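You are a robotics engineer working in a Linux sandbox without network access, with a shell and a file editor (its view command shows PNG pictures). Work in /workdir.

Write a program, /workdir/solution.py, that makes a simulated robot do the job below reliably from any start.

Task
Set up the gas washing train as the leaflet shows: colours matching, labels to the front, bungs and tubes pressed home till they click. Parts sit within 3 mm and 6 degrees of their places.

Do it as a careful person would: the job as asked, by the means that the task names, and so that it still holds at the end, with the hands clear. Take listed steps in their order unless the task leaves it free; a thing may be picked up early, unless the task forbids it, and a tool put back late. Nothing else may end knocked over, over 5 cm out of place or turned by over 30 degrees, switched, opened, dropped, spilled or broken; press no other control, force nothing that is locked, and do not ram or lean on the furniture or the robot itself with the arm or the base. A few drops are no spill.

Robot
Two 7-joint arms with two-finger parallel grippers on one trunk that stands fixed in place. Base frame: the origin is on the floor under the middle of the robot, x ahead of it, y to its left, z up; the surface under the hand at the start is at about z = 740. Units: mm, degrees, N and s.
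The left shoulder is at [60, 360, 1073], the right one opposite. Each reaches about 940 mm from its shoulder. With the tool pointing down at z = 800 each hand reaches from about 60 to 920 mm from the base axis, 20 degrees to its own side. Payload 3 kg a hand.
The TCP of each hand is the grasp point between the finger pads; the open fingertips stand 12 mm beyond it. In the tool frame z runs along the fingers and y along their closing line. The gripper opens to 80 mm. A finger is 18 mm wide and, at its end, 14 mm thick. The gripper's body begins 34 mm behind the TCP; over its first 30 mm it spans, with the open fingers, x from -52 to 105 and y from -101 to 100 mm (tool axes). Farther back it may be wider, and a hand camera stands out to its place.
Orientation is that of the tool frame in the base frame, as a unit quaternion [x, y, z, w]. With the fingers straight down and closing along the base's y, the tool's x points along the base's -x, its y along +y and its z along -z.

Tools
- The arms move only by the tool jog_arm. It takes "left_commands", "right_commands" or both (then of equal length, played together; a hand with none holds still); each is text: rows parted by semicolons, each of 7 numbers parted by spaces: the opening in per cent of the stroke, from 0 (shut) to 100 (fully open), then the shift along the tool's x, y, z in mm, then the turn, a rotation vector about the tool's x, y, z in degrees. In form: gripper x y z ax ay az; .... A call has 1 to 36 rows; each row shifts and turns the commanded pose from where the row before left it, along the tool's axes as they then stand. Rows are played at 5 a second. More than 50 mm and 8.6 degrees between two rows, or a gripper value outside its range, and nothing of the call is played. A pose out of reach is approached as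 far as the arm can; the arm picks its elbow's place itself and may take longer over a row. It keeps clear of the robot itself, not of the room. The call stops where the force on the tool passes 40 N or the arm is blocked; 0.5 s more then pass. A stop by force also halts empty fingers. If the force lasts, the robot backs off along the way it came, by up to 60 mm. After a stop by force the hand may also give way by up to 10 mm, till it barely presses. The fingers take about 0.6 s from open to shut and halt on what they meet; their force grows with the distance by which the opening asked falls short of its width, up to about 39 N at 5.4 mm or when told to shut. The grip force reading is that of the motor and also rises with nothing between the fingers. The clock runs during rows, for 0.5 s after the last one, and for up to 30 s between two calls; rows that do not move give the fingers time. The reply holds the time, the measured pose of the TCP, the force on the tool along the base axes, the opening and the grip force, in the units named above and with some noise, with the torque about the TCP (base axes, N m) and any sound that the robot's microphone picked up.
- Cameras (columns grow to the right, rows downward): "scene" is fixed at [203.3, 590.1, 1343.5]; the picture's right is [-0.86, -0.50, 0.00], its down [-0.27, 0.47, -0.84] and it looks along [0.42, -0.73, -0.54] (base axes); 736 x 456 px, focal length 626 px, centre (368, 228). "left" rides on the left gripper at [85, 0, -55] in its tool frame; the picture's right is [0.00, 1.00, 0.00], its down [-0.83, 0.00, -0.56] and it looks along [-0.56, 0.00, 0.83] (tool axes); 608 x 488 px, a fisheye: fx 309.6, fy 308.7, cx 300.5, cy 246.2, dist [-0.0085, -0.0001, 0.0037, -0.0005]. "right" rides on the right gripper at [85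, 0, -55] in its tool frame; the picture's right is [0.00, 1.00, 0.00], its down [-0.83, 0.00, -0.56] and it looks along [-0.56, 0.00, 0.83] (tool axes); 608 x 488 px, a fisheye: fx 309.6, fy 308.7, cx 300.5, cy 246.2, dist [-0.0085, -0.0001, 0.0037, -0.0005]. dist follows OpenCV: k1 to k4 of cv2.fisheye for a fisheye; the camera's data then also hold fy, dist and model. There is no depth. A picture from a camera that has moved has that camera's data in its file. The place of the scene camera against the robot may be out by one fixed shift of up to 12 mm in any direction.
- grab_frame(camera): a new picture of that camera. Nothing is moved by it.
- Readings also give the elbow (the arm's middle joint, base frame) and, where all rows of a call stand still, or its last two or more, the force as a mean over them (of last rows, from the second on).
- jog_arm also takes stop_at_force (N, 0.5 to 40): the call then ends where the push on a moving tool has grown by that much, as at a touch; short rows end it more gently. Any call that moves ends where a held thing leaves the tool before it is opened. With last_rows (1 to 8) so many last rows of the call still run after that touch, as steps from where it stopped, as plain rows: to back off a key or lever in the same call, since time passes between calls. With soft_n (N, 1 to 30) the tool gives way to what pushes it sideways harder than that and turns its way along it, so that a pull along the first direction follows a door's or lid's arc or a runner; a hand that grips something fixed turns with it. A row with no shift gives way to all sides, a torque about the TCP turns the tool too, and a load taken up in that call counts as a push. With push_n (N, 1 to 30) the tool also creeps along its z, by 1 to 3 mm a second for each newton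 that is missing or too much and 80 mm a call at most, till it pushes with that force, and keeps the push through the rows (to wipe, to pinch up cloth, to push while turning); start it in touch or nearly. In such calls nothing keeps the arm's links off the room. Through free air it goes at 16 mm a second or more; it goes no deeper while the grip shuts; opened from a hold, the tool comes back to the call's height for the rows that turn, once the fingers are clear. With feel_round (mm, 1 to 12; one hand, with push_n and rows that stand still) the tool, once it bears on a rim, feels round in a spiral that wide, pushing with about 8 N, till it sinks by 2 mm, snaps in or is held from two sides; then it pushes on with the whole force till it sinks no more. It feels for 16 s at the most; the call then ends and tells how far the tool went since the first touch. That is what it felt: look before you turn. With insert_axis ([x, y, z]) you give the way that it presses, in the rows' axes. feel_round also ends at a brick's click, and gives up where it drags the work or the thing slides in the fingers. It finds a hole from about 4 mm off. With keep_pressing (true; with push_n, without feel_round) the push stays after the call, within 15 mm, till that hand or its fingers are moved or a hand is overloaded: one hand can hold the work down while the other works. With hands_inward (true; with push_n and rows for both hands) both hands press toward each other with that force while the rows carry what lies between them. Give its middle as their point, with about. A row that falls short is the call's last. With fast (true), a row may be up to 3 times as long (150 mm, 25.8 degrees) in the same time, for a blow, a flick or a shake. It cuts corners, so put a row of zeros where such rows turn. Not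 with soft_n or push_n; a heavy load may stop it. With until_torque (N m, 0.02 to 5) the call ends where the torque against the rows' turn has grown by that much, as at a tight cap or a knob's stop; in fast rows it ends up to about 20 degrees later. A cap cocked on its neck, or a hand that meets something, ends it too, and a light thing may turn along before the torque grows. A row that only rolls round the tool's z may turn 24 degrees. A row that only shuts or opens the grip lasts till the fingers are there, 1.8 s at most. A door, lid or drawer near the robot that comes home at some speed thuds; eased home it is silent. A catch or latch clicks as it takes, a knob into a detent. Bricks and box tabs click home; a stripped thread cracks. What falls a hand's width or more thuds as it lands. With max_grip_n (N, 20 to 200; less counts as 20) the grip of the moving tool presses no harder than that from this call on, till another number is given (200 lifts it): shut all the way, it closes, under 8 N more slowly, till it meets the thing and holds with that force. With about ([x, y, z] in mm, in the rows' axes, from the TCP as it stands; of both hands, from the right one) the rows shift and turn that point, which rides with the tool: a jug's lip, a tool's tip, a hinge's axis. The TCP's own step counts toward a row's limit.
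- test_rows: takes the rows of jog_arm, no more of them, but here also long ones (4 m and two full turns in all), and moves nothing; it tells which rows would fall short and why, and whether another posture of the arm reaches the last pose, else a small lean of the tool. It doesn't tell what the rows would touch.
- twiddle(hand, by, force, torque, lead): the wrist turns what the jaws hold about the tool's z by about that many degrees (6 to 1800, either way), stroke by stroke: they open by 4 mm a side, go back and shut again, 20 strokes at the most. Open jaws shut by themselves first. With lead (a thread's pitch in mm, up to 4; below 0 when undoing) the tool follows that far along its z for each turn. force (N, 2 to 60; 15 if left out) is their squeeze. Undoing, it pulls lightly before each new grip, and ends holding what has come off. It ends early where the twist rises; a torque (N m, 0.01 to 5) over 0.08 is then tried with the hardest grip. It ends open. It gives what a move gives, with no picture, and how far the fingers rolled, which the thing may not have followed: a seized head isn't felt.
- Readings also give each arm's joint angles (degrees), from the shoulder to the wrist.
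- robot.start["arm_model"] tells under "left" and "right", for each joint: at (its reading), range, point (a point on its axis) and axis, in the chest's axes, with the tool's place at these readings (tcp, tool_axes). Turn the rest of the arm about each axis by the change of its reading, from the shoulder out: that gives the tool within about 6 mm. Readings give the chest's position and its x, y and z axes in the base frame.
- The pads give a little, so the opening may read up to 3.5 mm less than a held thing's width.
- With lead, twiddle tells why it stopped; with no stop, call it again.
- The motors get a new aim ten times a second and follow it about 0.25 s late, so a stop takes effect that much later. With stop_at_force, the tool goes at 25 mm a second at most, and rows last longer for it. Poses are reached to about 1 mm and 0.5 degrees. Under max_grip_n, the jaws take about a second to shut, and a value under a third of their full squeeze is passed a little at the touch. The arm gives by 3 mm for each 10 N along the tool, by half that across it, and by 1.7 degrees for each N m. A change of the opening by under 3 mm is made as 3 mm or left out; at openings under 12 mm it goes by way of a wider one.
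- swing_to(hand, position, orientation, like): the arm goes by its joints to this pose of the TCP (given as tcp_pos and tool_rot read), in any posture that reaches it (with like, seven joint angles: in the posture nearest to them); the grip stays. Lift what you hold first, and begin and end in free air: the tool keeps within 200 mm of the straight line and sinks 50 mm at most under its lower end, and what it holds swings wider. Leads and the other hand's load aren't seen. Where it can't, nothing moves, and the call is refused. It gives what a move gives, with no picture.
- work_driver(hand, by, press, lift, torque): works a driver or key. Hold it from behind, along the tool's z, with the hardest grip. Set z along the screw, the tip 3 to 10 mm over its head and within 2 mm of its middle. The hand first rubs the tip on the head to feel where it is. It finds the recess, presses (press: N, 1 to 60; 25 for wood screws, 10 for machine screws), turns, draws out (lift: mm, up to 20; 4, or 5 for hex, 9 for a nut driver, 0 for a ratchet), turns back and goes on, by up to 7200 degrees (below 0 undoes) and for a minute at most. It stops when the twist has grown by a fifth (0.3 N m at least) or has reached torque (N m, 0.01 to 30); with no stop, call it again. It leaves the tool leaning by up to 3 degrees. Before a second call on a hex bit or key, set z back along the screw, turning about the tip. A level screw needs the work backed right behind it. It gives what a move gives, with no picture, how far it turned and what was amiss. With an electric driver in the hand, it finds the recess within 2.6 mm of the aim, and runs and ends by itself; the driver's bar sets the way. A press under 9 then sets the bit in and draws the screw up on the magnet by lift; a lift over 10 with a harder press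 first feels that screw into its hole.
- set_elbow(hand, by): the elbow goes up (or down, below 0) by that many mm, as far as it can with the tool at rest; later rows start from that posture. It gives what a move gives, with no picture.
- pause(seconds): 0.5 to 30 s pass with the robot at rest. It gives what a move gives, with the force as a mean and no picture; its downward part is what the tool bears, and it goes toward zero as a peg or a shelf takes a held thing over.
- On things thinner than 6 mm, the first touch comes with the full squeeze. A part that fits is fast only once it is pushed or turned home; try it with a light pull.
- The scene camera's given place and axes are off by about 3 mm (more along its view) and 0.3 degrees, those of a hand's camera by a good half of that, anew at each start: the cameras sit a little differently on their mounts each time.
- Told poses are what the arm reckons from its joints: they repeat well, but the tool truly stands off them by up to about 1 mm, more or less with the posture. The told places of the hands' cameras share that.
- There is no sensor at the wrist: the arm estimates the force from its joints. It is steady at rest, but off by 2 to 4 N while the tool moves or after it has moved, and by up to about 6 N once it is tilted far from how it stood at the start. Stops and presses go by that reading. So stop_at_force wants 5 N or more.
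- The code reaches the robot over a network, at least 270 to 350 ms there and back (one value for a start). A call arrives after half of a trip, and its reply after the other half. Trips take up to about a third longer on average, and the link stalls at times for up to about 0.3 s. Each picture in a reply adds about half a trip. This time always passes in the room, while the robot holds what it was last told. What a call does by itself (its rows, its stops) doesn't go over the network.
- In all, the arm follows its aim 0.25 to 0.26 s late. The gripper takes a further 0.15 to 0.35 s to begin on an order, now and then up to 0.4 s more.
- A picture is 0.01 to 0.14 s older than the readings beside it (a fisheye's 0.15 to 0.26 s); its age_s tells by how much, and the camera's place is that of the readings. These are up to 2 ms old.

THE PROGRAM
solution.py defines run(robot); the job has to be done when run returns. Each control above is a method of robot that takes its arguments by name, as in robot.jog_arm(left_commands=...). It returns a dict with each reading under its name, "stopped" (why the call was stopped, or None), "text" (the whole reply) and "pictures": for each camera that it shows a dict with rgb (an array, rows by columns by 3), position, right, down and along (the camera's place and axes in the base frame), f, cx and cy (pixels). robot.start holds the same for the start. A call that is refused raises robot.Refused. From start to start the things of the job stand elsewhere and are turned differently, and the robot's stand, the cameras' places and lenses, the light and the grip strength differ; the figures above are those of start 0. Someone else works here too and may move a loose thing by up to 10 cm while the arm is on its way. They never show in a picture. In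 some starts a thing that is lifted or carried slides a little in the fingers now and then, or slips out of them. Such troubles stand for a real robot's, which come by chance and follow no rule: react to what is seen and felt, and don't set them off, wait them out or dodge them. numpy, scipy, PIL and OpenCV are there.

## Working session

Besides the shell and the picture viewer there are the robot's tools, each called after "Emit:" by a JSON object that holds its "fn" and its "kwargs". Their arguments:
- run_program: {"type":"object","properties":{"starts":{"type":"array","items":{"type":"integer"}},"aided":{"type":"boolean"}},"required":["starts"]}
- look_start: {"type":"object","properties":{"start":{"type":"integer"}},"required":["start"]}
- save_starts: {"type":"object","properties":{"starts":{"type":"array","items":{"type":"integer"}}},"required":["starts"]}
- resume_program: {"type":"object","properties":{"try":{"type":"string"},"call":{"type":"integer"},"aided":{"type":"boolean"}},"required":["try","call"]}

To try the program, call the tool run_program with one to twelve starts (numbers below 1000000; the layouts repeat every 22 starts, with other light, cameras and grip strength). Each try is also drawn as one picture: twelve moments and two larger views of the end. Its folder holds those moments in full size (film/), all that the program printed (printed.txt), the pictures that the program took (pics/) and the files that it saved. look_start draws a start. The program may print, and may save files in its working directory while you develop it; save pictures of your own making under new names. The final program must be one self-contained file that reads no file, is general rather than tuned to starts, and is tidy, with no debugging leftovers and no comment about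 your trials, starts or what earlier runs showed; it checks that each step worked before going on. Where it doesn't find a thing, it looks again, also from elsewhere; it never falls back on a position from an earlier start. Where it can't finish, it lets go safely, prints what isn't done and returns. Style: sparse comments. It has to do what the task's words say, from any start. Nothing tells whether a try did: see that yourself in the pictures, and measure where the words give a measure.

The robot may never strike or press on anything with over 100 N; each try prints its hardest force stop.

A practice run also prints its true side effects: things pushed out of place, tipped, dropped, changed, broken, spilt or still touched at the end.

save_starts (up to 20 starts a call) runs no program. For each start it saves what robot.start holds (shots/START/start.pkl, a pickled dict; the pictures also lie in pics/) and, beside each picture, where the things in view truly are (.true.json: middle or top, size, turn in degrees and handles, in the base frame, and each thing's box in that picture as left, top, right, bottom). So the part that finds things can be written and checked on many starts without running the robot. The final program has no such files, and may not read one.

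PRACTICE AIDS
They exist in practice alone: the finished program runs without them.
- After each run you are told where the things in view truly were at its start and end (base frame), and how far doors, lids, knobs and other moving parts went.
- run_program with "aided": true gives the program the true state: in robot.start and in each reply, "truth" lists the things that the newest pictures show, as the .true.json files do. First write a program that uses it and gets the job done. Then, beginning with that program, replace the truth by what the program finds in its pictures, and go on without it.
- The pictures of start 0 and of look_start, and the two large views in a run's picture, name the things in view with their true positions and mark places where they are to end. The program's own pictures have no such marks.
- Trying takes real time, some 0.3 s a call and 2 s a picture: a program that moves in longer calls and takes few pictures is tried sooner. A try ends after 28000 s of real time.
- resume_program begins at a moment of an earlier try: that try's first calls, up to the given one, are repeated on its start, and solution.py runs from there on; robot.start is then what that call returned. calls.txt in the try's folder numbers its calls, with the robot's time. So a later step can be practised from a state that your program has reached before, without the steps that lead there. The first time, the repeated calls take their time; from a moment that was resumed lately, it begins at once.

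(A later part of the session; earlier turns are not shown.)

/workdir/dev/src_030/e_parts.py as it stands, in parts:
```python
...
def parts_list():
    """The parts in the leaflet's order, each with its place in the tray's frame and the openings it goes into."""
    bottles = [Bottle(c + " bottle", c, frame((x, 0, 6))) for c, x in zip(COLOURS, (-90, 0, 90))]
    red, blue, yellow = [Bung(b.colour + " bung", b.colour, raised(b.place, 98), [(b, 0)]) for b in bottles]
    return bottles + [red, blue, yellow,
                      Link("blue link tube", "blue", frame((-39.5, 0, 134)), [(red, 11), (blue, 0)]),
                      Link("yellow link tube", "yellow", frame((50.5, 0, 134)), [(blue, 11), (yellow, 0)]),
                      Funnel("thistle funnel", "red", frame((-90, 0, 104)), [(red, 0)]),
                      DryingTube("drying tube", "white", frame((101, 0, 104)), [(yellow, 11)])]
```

```bash
cd /workdir; ./lg 031_start91 119 128 140; ./lg 031_start91 170 173 140;  ./lg 031_start91 302 304 200; echo; grep -E "^#[0-9]+ (DROP|likeliest|locate|=== MOVE|refit|swivel|lower|press|held|home|search)" runs/031_start93/log.txt | awk '{n=substr($1,2)+0} n>=680 && n<=830' | sed 's/blue link tube/bli/; s/, /,/g' | cut -c1-165
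```

```text
#119 locate blue bottle 2 [796.2 121.8 765.0 y157.1 l90.0] [796.0 123.3 765.0 y156.6 l90.0] T[758,140,769] y-114 l85
#119 === MOVE blue bottle left aside 17.04 tool [722.6 155.2 765.0 y156.6 l180.0] to [499.3 -130.0 765.0 y30.0 l180.0] cpu188
120 jog l  p[774.9,85.2,864.0] w58.9 F[-0.2,1.2,2.3]  
121 jog l  p[721.9,154.4,840.3] w58.9 F[1.2,-0.9,1.8]  
122 jog l stop=12 p[722.7,154.5,789.7] w58.9 F[0.5,1.0,0.9]  
#123 locate blue bottle 3 [796.0 123.3 765.0 y156.6 l90.0] [796.3 124.0 765.0 y157.0 l90.0] T[758,140,769] y-114 l85
124 jog l stop=9 p[722.4,154.6,764.0] w58.9 F[-2.0,2.3,2.8]  
125 jog l  p[722.4,154.7,763.9] w49.9 F[-2.1,2.4,2.7]  
#125 !!! TROUBLE the fingers missed the blue bottle
126 jog l  p[722.4,154.7,764.0] w60.1 F[-2.0,2.4,2.8]  
127 jog l stop=14 p[723.0,155.3,838.3] w60.1 F[-0.5,1.1,-0.2]  
128 jog l  p[440.2,349.7,1098.9] w60.1 F[-0.8,1.2,-1.2]  
#170 locate blue bottle 3 [796.7 120.8 765.0 y156.1 l90.0] [797.3 118.8 765.0 y154.2 l90.0] T[758,139,769] y-113 l85
171 jog l stop=9 p[725.3,154.5,764.8] w58.9 F[-0.3,0.0,1.2]  
172 jog l  p[725.3,154.0,765.0] w53.4 F[-0.5,-0.3,1.1]  
#172 !!! TROUBLE the fingers missed the blue bottle
173 jog l  p[725.3,154.0,765.0] w63.6 F[-0.6,-0.1,1.0]  
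302 jog r  p[440.7,-350.0,1100.1] w79.6 F[2.4,-2.7,1.1]  
#302 likeliest blue bottle [91,104] [797.6 123.2 765.0 y161.0 l90.0] 1.03 usual None T[758,138,769] y-111 l85
#302 search rboD bboF ybo. rbu. bbu. ybu. bli. yli. tfu. dtu.
#302 === MOVE blue bottle left aside 26.96 tool [721.9 149.3 765.0 y168.5 l166.0] to [390.0 -100.7 765.0 y127.5 l166.0] cpu343
#302 !!! TROUBLE no clear way
303 jog l  p[479.9,329.7,990.3] w79.6 F[0.2,0.9,1.2]  

#680 DROP bli [842.5 83.3 955.0 y99.7 l160.0]
#721 likeliest bli [225,238] [703.4 237.4 746.0 y24.6 l88.4] 1.05 usual None T[658,216,745] y115 l88
#721 search rboD bboD ybo. rbuD bbuD ybu. bliF yli. tfu. dtu.
#721 === MOVE bli left fit 3.07 tool [664.0 262.8 755.8 y-155.4 l145.6] to [693.2 17.1 886.0 y-140.0 l126.0] cpu613
#725 locate bli 2 [703.4 237.4 746.0 y24.6 l88.4] [704.4 237.6 746.0 y24.4 l88.4] T[658,216,745] y115 l88
#729 locate bli 3 [704.4 237.6 746.0 y24.4 l88.4] [704.3 237.4 746.0 y24.1 l88.4] T[658,216,745] y115 l88
#744 lower 0.56
#745 swivel [485.3 244.4 874.0 y-119.7 l0.1] T[486,244,823] y-120 l1
#752 held bli 2 [0.3,0.0,-1.4,-0.5,3.0,-0.1] tip [4.6,0.7,-3.2] 0.82
#752 home bli [685.1 49.6 874.0 y-90.7 l0.0] vs tray [0.4,-0.1]
#754 held bli 1 [-0.4,-0.1,0.7,0.4,-0.6,-0.0] tip [-1.2,-0.7,1.0] 0.82
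#754 held bli 1 [-0.7,-0.1,0.3,0.1,-0.1,0.4] tip [-0.9,-0.0,0.4] 0.86
#754 home bli [685.4 49.5 874.0 y-90.9 l0.0] vs tray [0.7,-0.2]
#757 lower 34.00
#795 likeliest bli [245,258] [663.3 7.1 861.3 y-68.9 l87.0] 0.34 usual [655.5 39.6 895.0 y-44.9 l0.0] T[657,39,846] y-45 l3
#795 search rboD bboD ybo. rbuD bbuD ybu. bli. yli. tfu. dtu.
#795 === MOVE bli right fit 0.00 tool [655.5 39.6 897.0 y-44.9 l180.0] to [685.4 49.5 876.0 y-90.9 l180.0] cpu639
#799 refit bli 2 [654.4 41.0 895.0 y-46.9 l0.0] 0.28 0.50 T[657,39,846] y-45 l3
#803 refit bli 3 [654.7 42.0 895.0 y-45.4 l0.0] 0.28 0.46 T[657,39,846] y-45 l3
#812 held bli 2 [0.7,0.0,-1.6,3.7,2.3,-0.4] tip [5.2,-7.3,-3.5] 0.57
#812 home bli [685.3 49.8 874.0 y-90.7 l0.0] vs tray [0.6,0.1]
#814 held bli 1 [-0.1,0.0,-0.4,0.3,1.2,0.2] tip [2.2,-0.4,-1.4] 0.41
#814 held bli 1 [0.1,0.0,-0.2,0.2,0.2,0.1] tip [0.4,-0.2,-0.3] 0.38
#814 home bli [685.5 49.8 874.0 y-91.0 l0.0] vs tray [0.8,0.0]
#816 lower 76.11
#822 held bli 2 [0.7,0.0,-1.2,1.2,1.5,0.1] tip [3.5,-2.0,-2.6] 0.59
#822 home bli [685.2 49.7 874.0 y-90.6 l0.0] vs tray [0.5,0.0]
#824 held bli 1 [-0.1,0.0,-0.1,-0.2,-0.0,-0.1] tip [-0.1,0.4,-0.0] 0.44
#824 held bli 1 [0.1,0.0,-0.1,-0.2,0.5,-0.1] tip [1.0,0.2,-0.5] 0.40
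#824 home bli [685.3 49.6 874.0 y-90.8 l0.0] vs tray [0.6,-0.1]
#826 lower 78.21
```

```bash
cd /workdir; wc -l src/*.py; ls dev | head -100; ls runs | tail -20
```

```text
   112 src/a_base.py
   265 src/b_camera.py
   223 src/c_arm.py
   144 src/d_find.py
   634 src/e_parts.py
   391 src/f_plan.py
   470 src/g_job.py
  2239 total
again.py
cache
cam.py
collect.py
drop.py
e1.py
e2.py
e3.py
e4.py
e5.py
e6.py
e7.py
ed.py
fall.py
hook.py
inject.py
lib0.py
map.py
mont.py
ov.py
pad1.npy
pad2.npy
padmean.py
pr.py
rp.py
src_024
src_025
src_028
src_030
st.py
stop.py
sv.py
t1.py
t10.py
t11.py
t12.py
t13.py
t14.py
t15.py
t16.py
t17.py
t18.py
t19.py
t2.py
t20.py
t21.py
t22.py
t23.py
t24.py
t25.py
t26.py
t27.py
t28.py
t3.py
t30.py
t31.py
t4.py
t40.py
t41.py
t42.py
t43.py
t44.py
t45.py
t46.py
t47.py
t48.py
t49.py
t5.py
t50.py
t51.py
t52.py
t53.py
t54.py
t55.py
t56.py
t57.py
t58.py
t59.py
t6.py
t7.py
t8.py
t9.py
vis0.py
x1.py
028_start118
028_start119
028_start120
029_start126
030_start143
030_start144
030_start145
030_start146
030_start147
030_start149
030_start150
030_start151
031_start105
031_start84
031_start86
031_start87
031_start88
031_start91
031_start93
031_start94
```

```bash
cd /workdir; cat src/g_job.py
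```

```text
# ---------------------------------------------------------------- the job

SURVEY = ((480, 330, 0), (480, 90, 0), (660, 70, 0), (660, 330, 0), (790, 290, -80), (780, 110, -130), (600, 330, -125))
TRIES = ((0, 0), (1.4, 0), (-1.4, 0), (0, 1.3), (0, -1.3), (0, 0), (2.7, 0), (-2.7, 0), (1.4, 1.4), (1.4, -1.4))


class Trouble(Exception):
    pass


class Job:
    def __init__(self, robot):
        readings = dict(robot.start)
        self.arms = [Arm(robot, name, readings) for name in HANDS]
        self.parts = parts_list()
        self.bench = self.planner = None
        self.held = self.way_back = None
        self.close_views = {}

    # ---- moving and looking

    def outline(self, arm):
        """The points of the hand and of what it holds."""
        load = part_points(self.held.part, inverse(self.held.grasp)) if self.held and self.held.arm is arm else []
        return hand_points(max(arm.width, arm.opening)) + load

    def sweep(self, arm, path):
        """Plays a path through free air; with a load in short stretches, to check on it."""
        solids = self.planner.solids(arm) if self.planner else [solid((600, -740, 1000), (900, 200, 900))]
        stretch = 4 if self.held else len(path)
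        for first in range(0, len(path), stretch):
            stopped = arm.sweep(path[first:first + stretch], lambda q: Planner.link_room(arm, q, solids))
            self.check_hold(stopped)
            if stopped:
                raise Trouble("the arm was stopped on its way")

    def travel(self, arm, target):
        path = self.planner.route(arm, arm.aim, target, self.outline(arm))
        if path is None:
            raise Trouble("no clear way")
        self.sweep(arm, path)
        if gap(arm.pose, target)[0] > 6:
            self.sweep(arm, between(arm.aim, target, 10))
        if gap(arm.pose, target)[0] > 6:
            raise Trouble("the arm fell short")

    def beginning_with(self, arm):
        return sorted(self.arms, key=lambda other: other is not arm)

    def park(self, arms):
        for arm in arms:
            if gap(arm.pose, parked(arm))[0] > 10:
                self.travel(arm, parked(arm))

    def look(self, arm, pose):
        """Pictures from both sides of a tool pose, or from higher up where there is no room."""
        across = unit(pose[:3, 1] * (1, 1, 0))
        across *= 1 if across @ (arm.aim - pose)[:3, 3] > 0 else -1
        solids, views = self.planner.solids(arm), []
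        for side in (1, -1):
            poses = np.array([shifted(pose, side * reach * across + rise * Z)
                              for reach, rise in ((38, 0), (38, 25), (20, 0), (38, 55), (20, 55), (30, 95), (0, 0))])
            free = (clearance(solids, poses, self.outline(arm)) > 5) & np.isfinite(self.planner.arm_cost(arm, poses, solids))
            self.travel(arm, poses[free.argmax()] if free.any() else pose)
            views.append(arm.view())
        return views

    def survey(self, inward):
        """Takes pictures of the whole bench from high above it with both hands."""
        views = []
        for arm in self.arms:
            pictures, arm.opening = [], 80.0
            poses = [frame((x - inward, arm.side * (y - inward), 990), tool_rotation(arm.side * yaw)) for x, y, yaw in SURVEY]
            for pose in poses + [parked(arm)]:
                with contextlib.suppress(Trouble):
                    self.sweep(arm, between(arm.aim, pose, 45))
                pictures += [arm.picture()] if len(pictures) < len(poses) else []
            if self.bench is None:
                arm.mount, arm.balance = calibrate_mount(pictures[:3], arm.width), white_balance(pictures[:2])
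            views += [arm.view(picture) for picture in pictures]
        return views

    def search(self):
        """Finds the bench's fittings and all loose parts anew; looks from elsewhere too while any is missing."""
        views = []
        for inward in (0, 45):
            views += self.survey(inward)
            self.bench = Bench(views, self.bench and self.bench.tray)
            loose = [part for part in self.parts if not part.done]
            for part in loose:
                part.pose, part.fallen = part.find(views, self.bench), False
            doubtful = [part for part in loose if part.pose is None or part.last_seen is not None]
            for part in doubtful:
                part.find_anyhow(views, Planner(self.arms, self.bench, self.parts).solids(None, *doubtful))
                if part.pose is not None and not part.fallen:
                    part.last_seen = None
            if all(part.pose is not None for part in self.parts):
                break
        for part in self.parts:
            if part.pose is not None and part.first_seen is None:
                part.first_seen = part.pose, views
        self.bench.note_clutter(views, self.parts)
        for view in views:
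            view.channels.clear()
        self.planner = Planner(self.arms, self.bench, self.parts)

    def begin(self):
        for arm in self.arms:
            arm.move(parked(arm), 45)
        self.search()

    # ---- taking hold

    def locate(self, part, views, shift):
        """Measures where the part is from close by. Returns whether it is turned about as was thought."""
        before = part.pose
        if part.fallen:
            pose, score = part.refit_fallen(views, self.planner.solids(None, part), before, len(views) > 2 and [np.eye(3)])
            there = score > 0.5
        else:
            pose, share = part.refit(views, self.bench)
            there = share > 0.25 and part.shown(views[-1], pose) > 0.18
        if not there or np.linalg.norm(apply(pose, part.anchor) - apply(before, part.anchor)) > shift:
            raise Trouble(f"the {part.name} isn't where it was")
        part.pose = pose
        return not part.fallen or gap(pose, before)[1] < 25

    def take(self, move):
        """Lifts the part. Returns False, having touched nothing, if a close look calls for another move."""
        arm, part, grasp = move.arm, move.part, move.grasp
        self.park(self.beginning_with(arm)[1:])
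        views, self.close_views = self.close_views.get(part), {}
        if views is None:
            arm.opening = 80.0
            inward = np.clip(-part.pose[:3, :3] @ grasp[:3, 3] * (1, 1, 0), -65, 65)
            views = self.look(arm, shifted(above(part.pose @ grasp), inward))
            if not self.locate(part, views, 30) or not self.planner.still_free(move):
                self.close_views = {part: views}
                return False
        arm.grip(move.width + move.slack)
        self.travel(arm, above(part.pose @ grasp))
        if arm.move(backed(part.pose @ grasp), 5, stop_at_force=12):
            raise Trouble(f"the hand met something over the {part.name}")
        views.append(arm.view())
        self.locate(part, views, 5)
        if arm.move(part.pose @ grasp, 4, stop_at_force=9):
            if gap(arm.pose, part.pose @ grasp)[0] > 3:
                raise Trouble(f"the hand met something at the {part.name}")
            arm.play([raised(arm.aim, 1)])
        miss = inverse(part.pose @ grasp) @ arm.pose
        grasp = nudged(grasp, np.r_[miss[:3, 3], rotvec(miss[:3, :3])] * (1, 0, 1, 0, 1, 0))  # the pads centre the part
        arm.grip(0)
        if not max(move.width - 8, 2) < arm.width < move.width + 5:
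            raise Trouble(f"the fingers missed the {part.name}")
        way_out = [frame(shift) @ arm.aim for shift in [0 * Z] + self.planner.way_out(part)]
        self.held, part.pose = move._replace(grasp=grasp, width=arm.width), None
        self.way_back = [tool @ inverse(grasp) for tool in way_out[::-1]]
        stopped = arm.play(through(way_out, 5), stop_at_force=14)
        self.check_hold(stopped)
        if stopped:
            raise Trouble(f"the {part.name} doesn't come free")
        return True

    def check_hold(self, stopped=None):
        held = self.held
        if held and ("left the tool" in (stopped or "") or abs(held.arm.width - held.width) > held.part.give):
            held.arm.rest()
            if held.arm.width < 2:
                self.held = None
                raise Trouble(f"the {held.part.name} slipped out")
            self.held = held._replace(width=held.arm.width)
            raise Trouble(f"the {held.part.name} slid in the fingers")

    def check_grasp(self, views, more=lambda pose, view: [], adopt=True):
        """Measures how the part sits in the fingers. A measure that isn't adopted only helps with the part's turn."""
        held, views = self.held, [view.moved(self.held.arm.mount) for view in views]
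        grasp, share = held.part.fit_held(views, held.grasp, more)
        if isinstance(held.part, Tube) and share < (0.6 if held.part.fallen else 0.4):
            starts = [raised(held.grasp, slide) for slide in (4, 8, 13)]
            starts += [nudged(held.grasp, x) for x in np.r_[np.eye(6), -np.eye(6)] * (3, 1, 3, 6, 6, 6) if held.part.fallen]
            other = max((held.part.fit_held(views, start, more) for start in starts), key=lambda fit: fit[1])
            grasp, share = other if other[1] > max(share + 0.12, 0.42) else (grasp, share)
        if not isinstance(held.part, Tube) and (share < 0.5 or gap(grasp, held.grasp)[0] > (4 if adopt else 2.2)):
            raise Trouble(f"the {held.part.name} slid in the fingers")
        if not adopt:
            grasp = upright(0, 0, 0, rotvec((grasp @ inverse(held.grasp))[:3, :3])[2] / 2) @ held.grasp
        if share > 0.3:
            self.held = held._replace(grasp=grasp)

    def let_go(self, pose):
        arm, part = self.held.arm, self.held.part
        opening, self.held, part.pose = self.held.width + 11, None, pose
        arm.grip(opening)
        arm.play(between(arm.aim, backed(arm.aim), 6) + between(backed(arm.aim), above(arm.aim), 20))

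    # ---- putting down and fitting

    def lower(self, arm, home, bottom, catches, force=7):
        """Goes down to a height over the tool pose home, slowly where a touch is due. Returns the height reached."""
        top = height = arm.pose[2, 3] - home[2, 3]
        path = []
        while height > bottom:
            height -= 1.2 if any(-3 < height - catch < 6 for catch in catches) else 4
            path.append(raised(arm.aim, height - top))
        self.check_hold(arm.play(path, stop_at_force=force))
        return arm.pose[2, 3] - home[2, 3]

    def put_down(self):
        arm, part, goal = self.held.arm, self.held.part, self.held.goal
        self.travel(arm, raised(goal @ self.held.grasp, 25))
        self.lower(arm, goal @ self.held.grasp, -8, (0,))
        self.let_go(None if part.fallen else goal)
        part.shifts += 1
        part.fallen = isinstance(part, (Link, DryingTube))
        part.last_seen = goal[:3, 3] if part.fallen else None

    def slide(self):
        arm = self.held.arm
        arm.play(between(arm.aim, self.held.goal @ self.held.grasp, 10), stop_at_force=15)
        self.let_go(None)

    def swivel(self):
        """Stands a link that is held by its leg on its tip, and turns the hand more upright about it."""
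        arm, part, grasp = self.held.arm, self.held.part, self.held.grasp
        grasps = [part.swivelled(grasp[None], share)[0] for share in np.linspace(0, 1, 10)]
        if gap(grasp, grasps[-1])[1] > 1:
            stand = self.planner.stand(self.held)
            self.travel(arm, raised(stand @ grasp, 25))
            self.lower(arm, stand @ grasp, -8, (0,))
            pressed = raised(arm.aim, -4) @ inverse(grasp)
            self.held, self.way_back = self.held._replace(grasp=grasps[-1]), [raised(stand, 25), stand]
            self.check_hold(arm.play([pressed @ g for g in grasps] + [raised(pressed @ grasps[-1], z) for z in (0, 6, 30)]))

    def seat(self, views):
        """Where the held part goes, as these views show it."""
        arm, part, goal = self.held.arm, self.held.part, self.held.goal
        others = [shape for p in self.parts if p.done and isinstance(p, Tube) for shape in p.solids_at(p.pose)]
        to_part = inverse(self.held.grasp @ arm.mount)
        home = part.home(self.bench.tray, [view.without(part.solids_at(view.pose @ to_part) + others) for view in views])
        if part.round or part.fallen:
            return shifted(goal, apply(home, part.tip) - apply(goal, part.tip))
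        return home

    def sight_tip(self, home):
        """Holds a tube's tip in front of the bung's bare top, and measures both in one picture."""
        arm, part, bung = self.held.arm, self.held.part, self.held.part.seats[-1][0]
        tool = raised(home @ self.held.grasp, part.catches[0] + 12)
        eye, tip = apply(tool, arm.mount[:3, 3]), apply(raised(home, part.catches[0] + 12), part.tip)
        behind = eye + (tip - eye) * (eye[2] - bung.pose[2, 3]) / (eye[2] - tip[2])
        spots = apply(bung.pose, [r * heading(a) for r in (11, 13) for a in range(0, 360, 15)])
        trails = spots[:, None] + np.arange(-3, 13, 1.5)[:, None] * unit((behind - eye) * (1, 1, 0))
        poses = np.array([shifted(tool, spot - behind) for spot in spots])
        solids = self.planner.solids(arm)
        room = clearance(solids, poses, self.outline(arm), 4) - np.minimum(self.planner.arm_cost(arm, poses, solids), 30)
        score = (bung.bare(apply(inverse(bung.pose), trails), 3.5) * np.linspace(2, 1, trails.shape[1])).sum(1)
        self.travel(arm, poses[np.argmax(score + 2 * room)])
        view = arm.view()
        top = arm.mount @ inverse(view.pose) @ bung.pose
        for with_end in (False, True):
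            self.check_grasp([view], functools.partial(part.tip_outlines, top=top, with_end=with_end))
        return self.seat([view])

    def line_up(self, beyond, aside):
        """Brings the held part just over its opening, or a little off it as the camera sees it. Returns its home."""
        arm, part, goal = self.held.arm, self.held.part, self.held.goal
        views = self.look(arm, raised(goal @ self.held.grasp, part.hover))
        self.check_grasp(views)
        home = self.seat(views)
        if isinstance(part, Tube):
            for _ in range(3):
                before, home = self.held.grasp, self.sight_tip(home)
                if np.linalg.norm(apply(inverse(before), part.tip) - apply(inverse(self.held.grasp), part.tip)) < 4:
                    break
        else:
            self.travel(arm, raised(home @ self.held.grasp, part.catches[0] + 11))
            self.check_grasp([arm.view()], adopt=False)
        sight = unit((apply(home, part.tip) - apply(home @ self.held.grasp, arm.mount[:3, 3])) * (1, 1, 0))
        tool = raised(shifted(home, beyond * sight + aside * np.cross(Z, sight)) @ self.held.grasp, part.catches[0] + 6)
        arm.move(tool, 6)
        arm.settle(tool, apply(inverse(self.held.grasp), part.tip))
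        return home

    def insert(self, home):
        """Lowers the part into its opening. Returns how high over its home it came to rest."""
        arm, part = self.held.arm, self.held.part
        tool, bottom = home @ self.held.grasp, self.held.goal[2, 3] - home[2, 3] - 1.5
        height = self.lower(arm, tool, bottom, part.catches + (0,))
        if height > 6 and isinstance(part, Bottle):
            arm.rest(5, push_n=10, feel_round=4, insert_axis=(-arm.aim[2, :3]).tolist())
        rubs = part.entered < height < part.catches[0] - 8 and not part.fallen
        if height > bottom + 4.5 and (isinstance(part, Bottle) or part.round or rubs):
            height = self.lower(arm, tool, bottom, part.catches + (0,), 12)
        return height

    @staticmethod
    def press(arm, unloaded, most, firm=0):
        """Presses down till it clicks and the force is firm. Returns the height reached."""
        start = arm.aim
        while arm.force[2] - unloaded[2] < (firm if "snap" in arm.heard else most) and gap(start, arm.aim)[0] < 55:
            if arm.move(raised(arm.aim, -1.4), 0.7):
                break
        lowest = arm.pose[2, 3]
        arm.move(raised(arm.aim, max(arm.force[2] - unloaded[2], 0) / 2.6), 3)
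        return lowest

    def push(self, arm, part, home):
        """Presses the part down with the shut fingertips. Returns how high over its home it stays."""
        self.park(self.beginning_with(arm)[1:])
        arm.grip(0)
        arm.heard, start = "", part.pose[2, 3] - home[2, 3] + 14
        for spot in part.crown[:1 if part.done else None]:
            tool = self.planner.touching(arm, part, home @ frame(spot))
            self.travel(arm, raised(tool, start))
            unloaded = arm.force
            height = self.lower(arm, tool, -5, part.catches + (1,))
            if -4 < height < 8 or not isinstance(part, Tube):
                height = self.press(arm, unloaded, 33, part.firm) - tool[2, 3]
            arm.move(raised(tool, start), 6)
            if "snap" in arm.heard or not -4 < height < 8:
                break
        arm.move(raised(arm.aim, HOVER), 20)
        return height

    def push_home(self, arm, part):
        """Finishes a part that stands in its opening, with either hand; forgets where it is if it isn't there."""
        home, height = part.home(self.bench.tray), np.inf
        for arm in self.beginning_with(arm):
            try:
                height = self.push(arm, part, home)
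                break
            except Trouble:
                self.clear_away(arm)
        if abs(height) < 4 and "snap" not in arm.heard and not part.done:
            print(f"The {part.name} is down but didn't click.")
        part.done |= abs(height) < 4
        part.pose = home if part.done else raised(home, height) if isinstance(part, Bung) and 0 < height < 20 else None

    def fit(self):
        arm, part = self.held.arm, self.held.part
        hanging = isinstance(part, Link) and part.fallen
        self.swivel()
        for offset in TRIES:
            home = self.line_up(*part.leeway * np.array(offset))
            arm.heard, unloaded = "", arm.force
            height = self.insert(home)
            if height < part.entered + 30 * hanging:
                break
            arm.move(raised(arm.aim, part.catches[0] + 15 - height), 4, stop_at_force=14)
        else:
            raise Trouble(f"the {part.name} doesn't go in")
        if hanging:
            return self.let_go(None)
        if not isinstance(part, (Bottle, Link)):
            self.press(arm, unloaded, 30)
        part.done = isinstance(part, Bottle) or not isinstance(part, Link) and "snap" in arm.heard
        self.let_go(home if part.done else raised(home, height))
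        return None if part.done else self.push_home(arm, part)

    # ---- the whole job

    def put_back(self):
        """Takes the held part back the way it came, with room for how far it may have slid; else sets it down below.

        A link that is well into its seat is left hanging there."""
        arm, part, way = self.held.arm, self.held.part, [pose @ self.held.grasp for pose in self.way_back]
        depth = 0
        if self.held.fitting:
            x, y, z = apply(arm.pose @ inverse(self.held.grasp), part.tip) - apply(part.home(self.bench.tray), part.tip)
            depth = (part.catches[0] - z) * (np.hypot(x, y) < 10)
        if isinstance(part, Link) and depth > 20:
            self.let_go(None)
        elif min(gap(arm.pose, pose)[0] for pose in through(way, 2)) > 4:
            self.held = self.held._replace(grasp=raised(self.held.grasp, 30))
            try:
                arm.move(raised(arm.aim, 35 + max(depth, 0)), 5, stop_at_force=14)
                self.travel(arm, raised(way[0], 30))
            except Trouble:
                way = [frame((*arm.aim[:2, 3], way[-1][2, 3]), arm.aim[:3, :3])]
        if self.held:
            ahead = [pose for pose in way if pose[2, 3] < arm.aim[2, 3] + 1]
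            arm.play(through([arm.aim] + ahead + [raised(way[-1], -3)], 2.5), stop_at_force=8)
            self.let_go(None)

    def clear_away(self, arm):
        """Puts down what the hand holds and takes it out of the way."""
        if self.held:
            self.put_back()
        for _ in range(3):
            with contextlib.suppress(Trouble):
                if gap(arm.pose, parked(arm))[0] > 10:
                    arm.grip(max(arm.width + 10, arm.opening))
                    arm.move(above(arm.aim), 8, stop_at_force=14)
                return self.park([arm])
        return None

    def carry_out(self, move):
        """Makes the move. Where it fails or leaves a part in doubt, clears the hands away and looks at everything."""
        part = move.part
        try:
            if move.fitting and isinstance(part, Link) and np.less(gap(part.pose, move.goal), (26, 3)).all():
                self.push_home(move.arm, part)
            elif self.take(move):
                (self.fit if move.fitting else self.slide if isinstance(part, Rack) else self.put_down)()
            if part.pose is not None:
                return
        except Trouble as trouble:
            print(f"{trouble}: looking again.")
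            part.failures.append(move)
        if self.held:
            self.put_back()
        part.last_seen = move.arm.pose[:3, 3]
        for arm in self.beginning_with(move.arm):
            self.clear_away(arm)
        self.search()

    def next_move(self, part):
        """The next move for the part; if there is none, looks for it and all else once more, however it may lie."""
        move = part.pose is not None and self.planner.next_move(part)
        if not move:
            if part.pose is not None:
                part.last_seen = part.pose[:3, 3]
            for arm in self.arms:
                self.clear_away(arm)
            self.search()
            move = part.pose is not None and (self.planner.next_move(part) or self.planner.make_way(part))
        return move

    def work(self):
        self.begin()
        rack = self.bench.rack
        for part in self.parts[1:]:
            for _ in range(4):
                move = part.pose is not None and not part.shifts and self.planner.early_move(part)
                if not move:
                    break
                self.carry_out(move)
        for part in 2 * self.parts:
            if part.done or not all(seat.done for seat, _ in part.seats):
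                continue
            for _ in range(10):
                move = not part.done and self.next_move(part)
                if not move:
                    break
                self.carry_out(move)
        if any(arm.popped for arm in self.arms):
            for part in self.parts:
                if part.done and isinstance(part, Tube):
                    self.push_home(self.arms[int(part.pose[1, 3] < 0)], part)
        for _ in range(3):
            move = gap(self.bench.rack, rack)[0] > 20 and self.planner.slide(rack)
            if move:
                self.carry_out(move)

    def end(self):
        for part in self.parts:
            if not part.done:
                print(f"The {part.name} isn't in place.")
        for arm in self.beginning_with(self.held and self.held.arm) if self.planner else ():
            self.clear_away(arm)


def run(robot):
    job = Job(robot)
    try:
        job.work()
    except Exception as error:  # whatever went wrong, nothing is to stay in the hands
        print(f"Can't go on: {error!r}")
    job.end()
```

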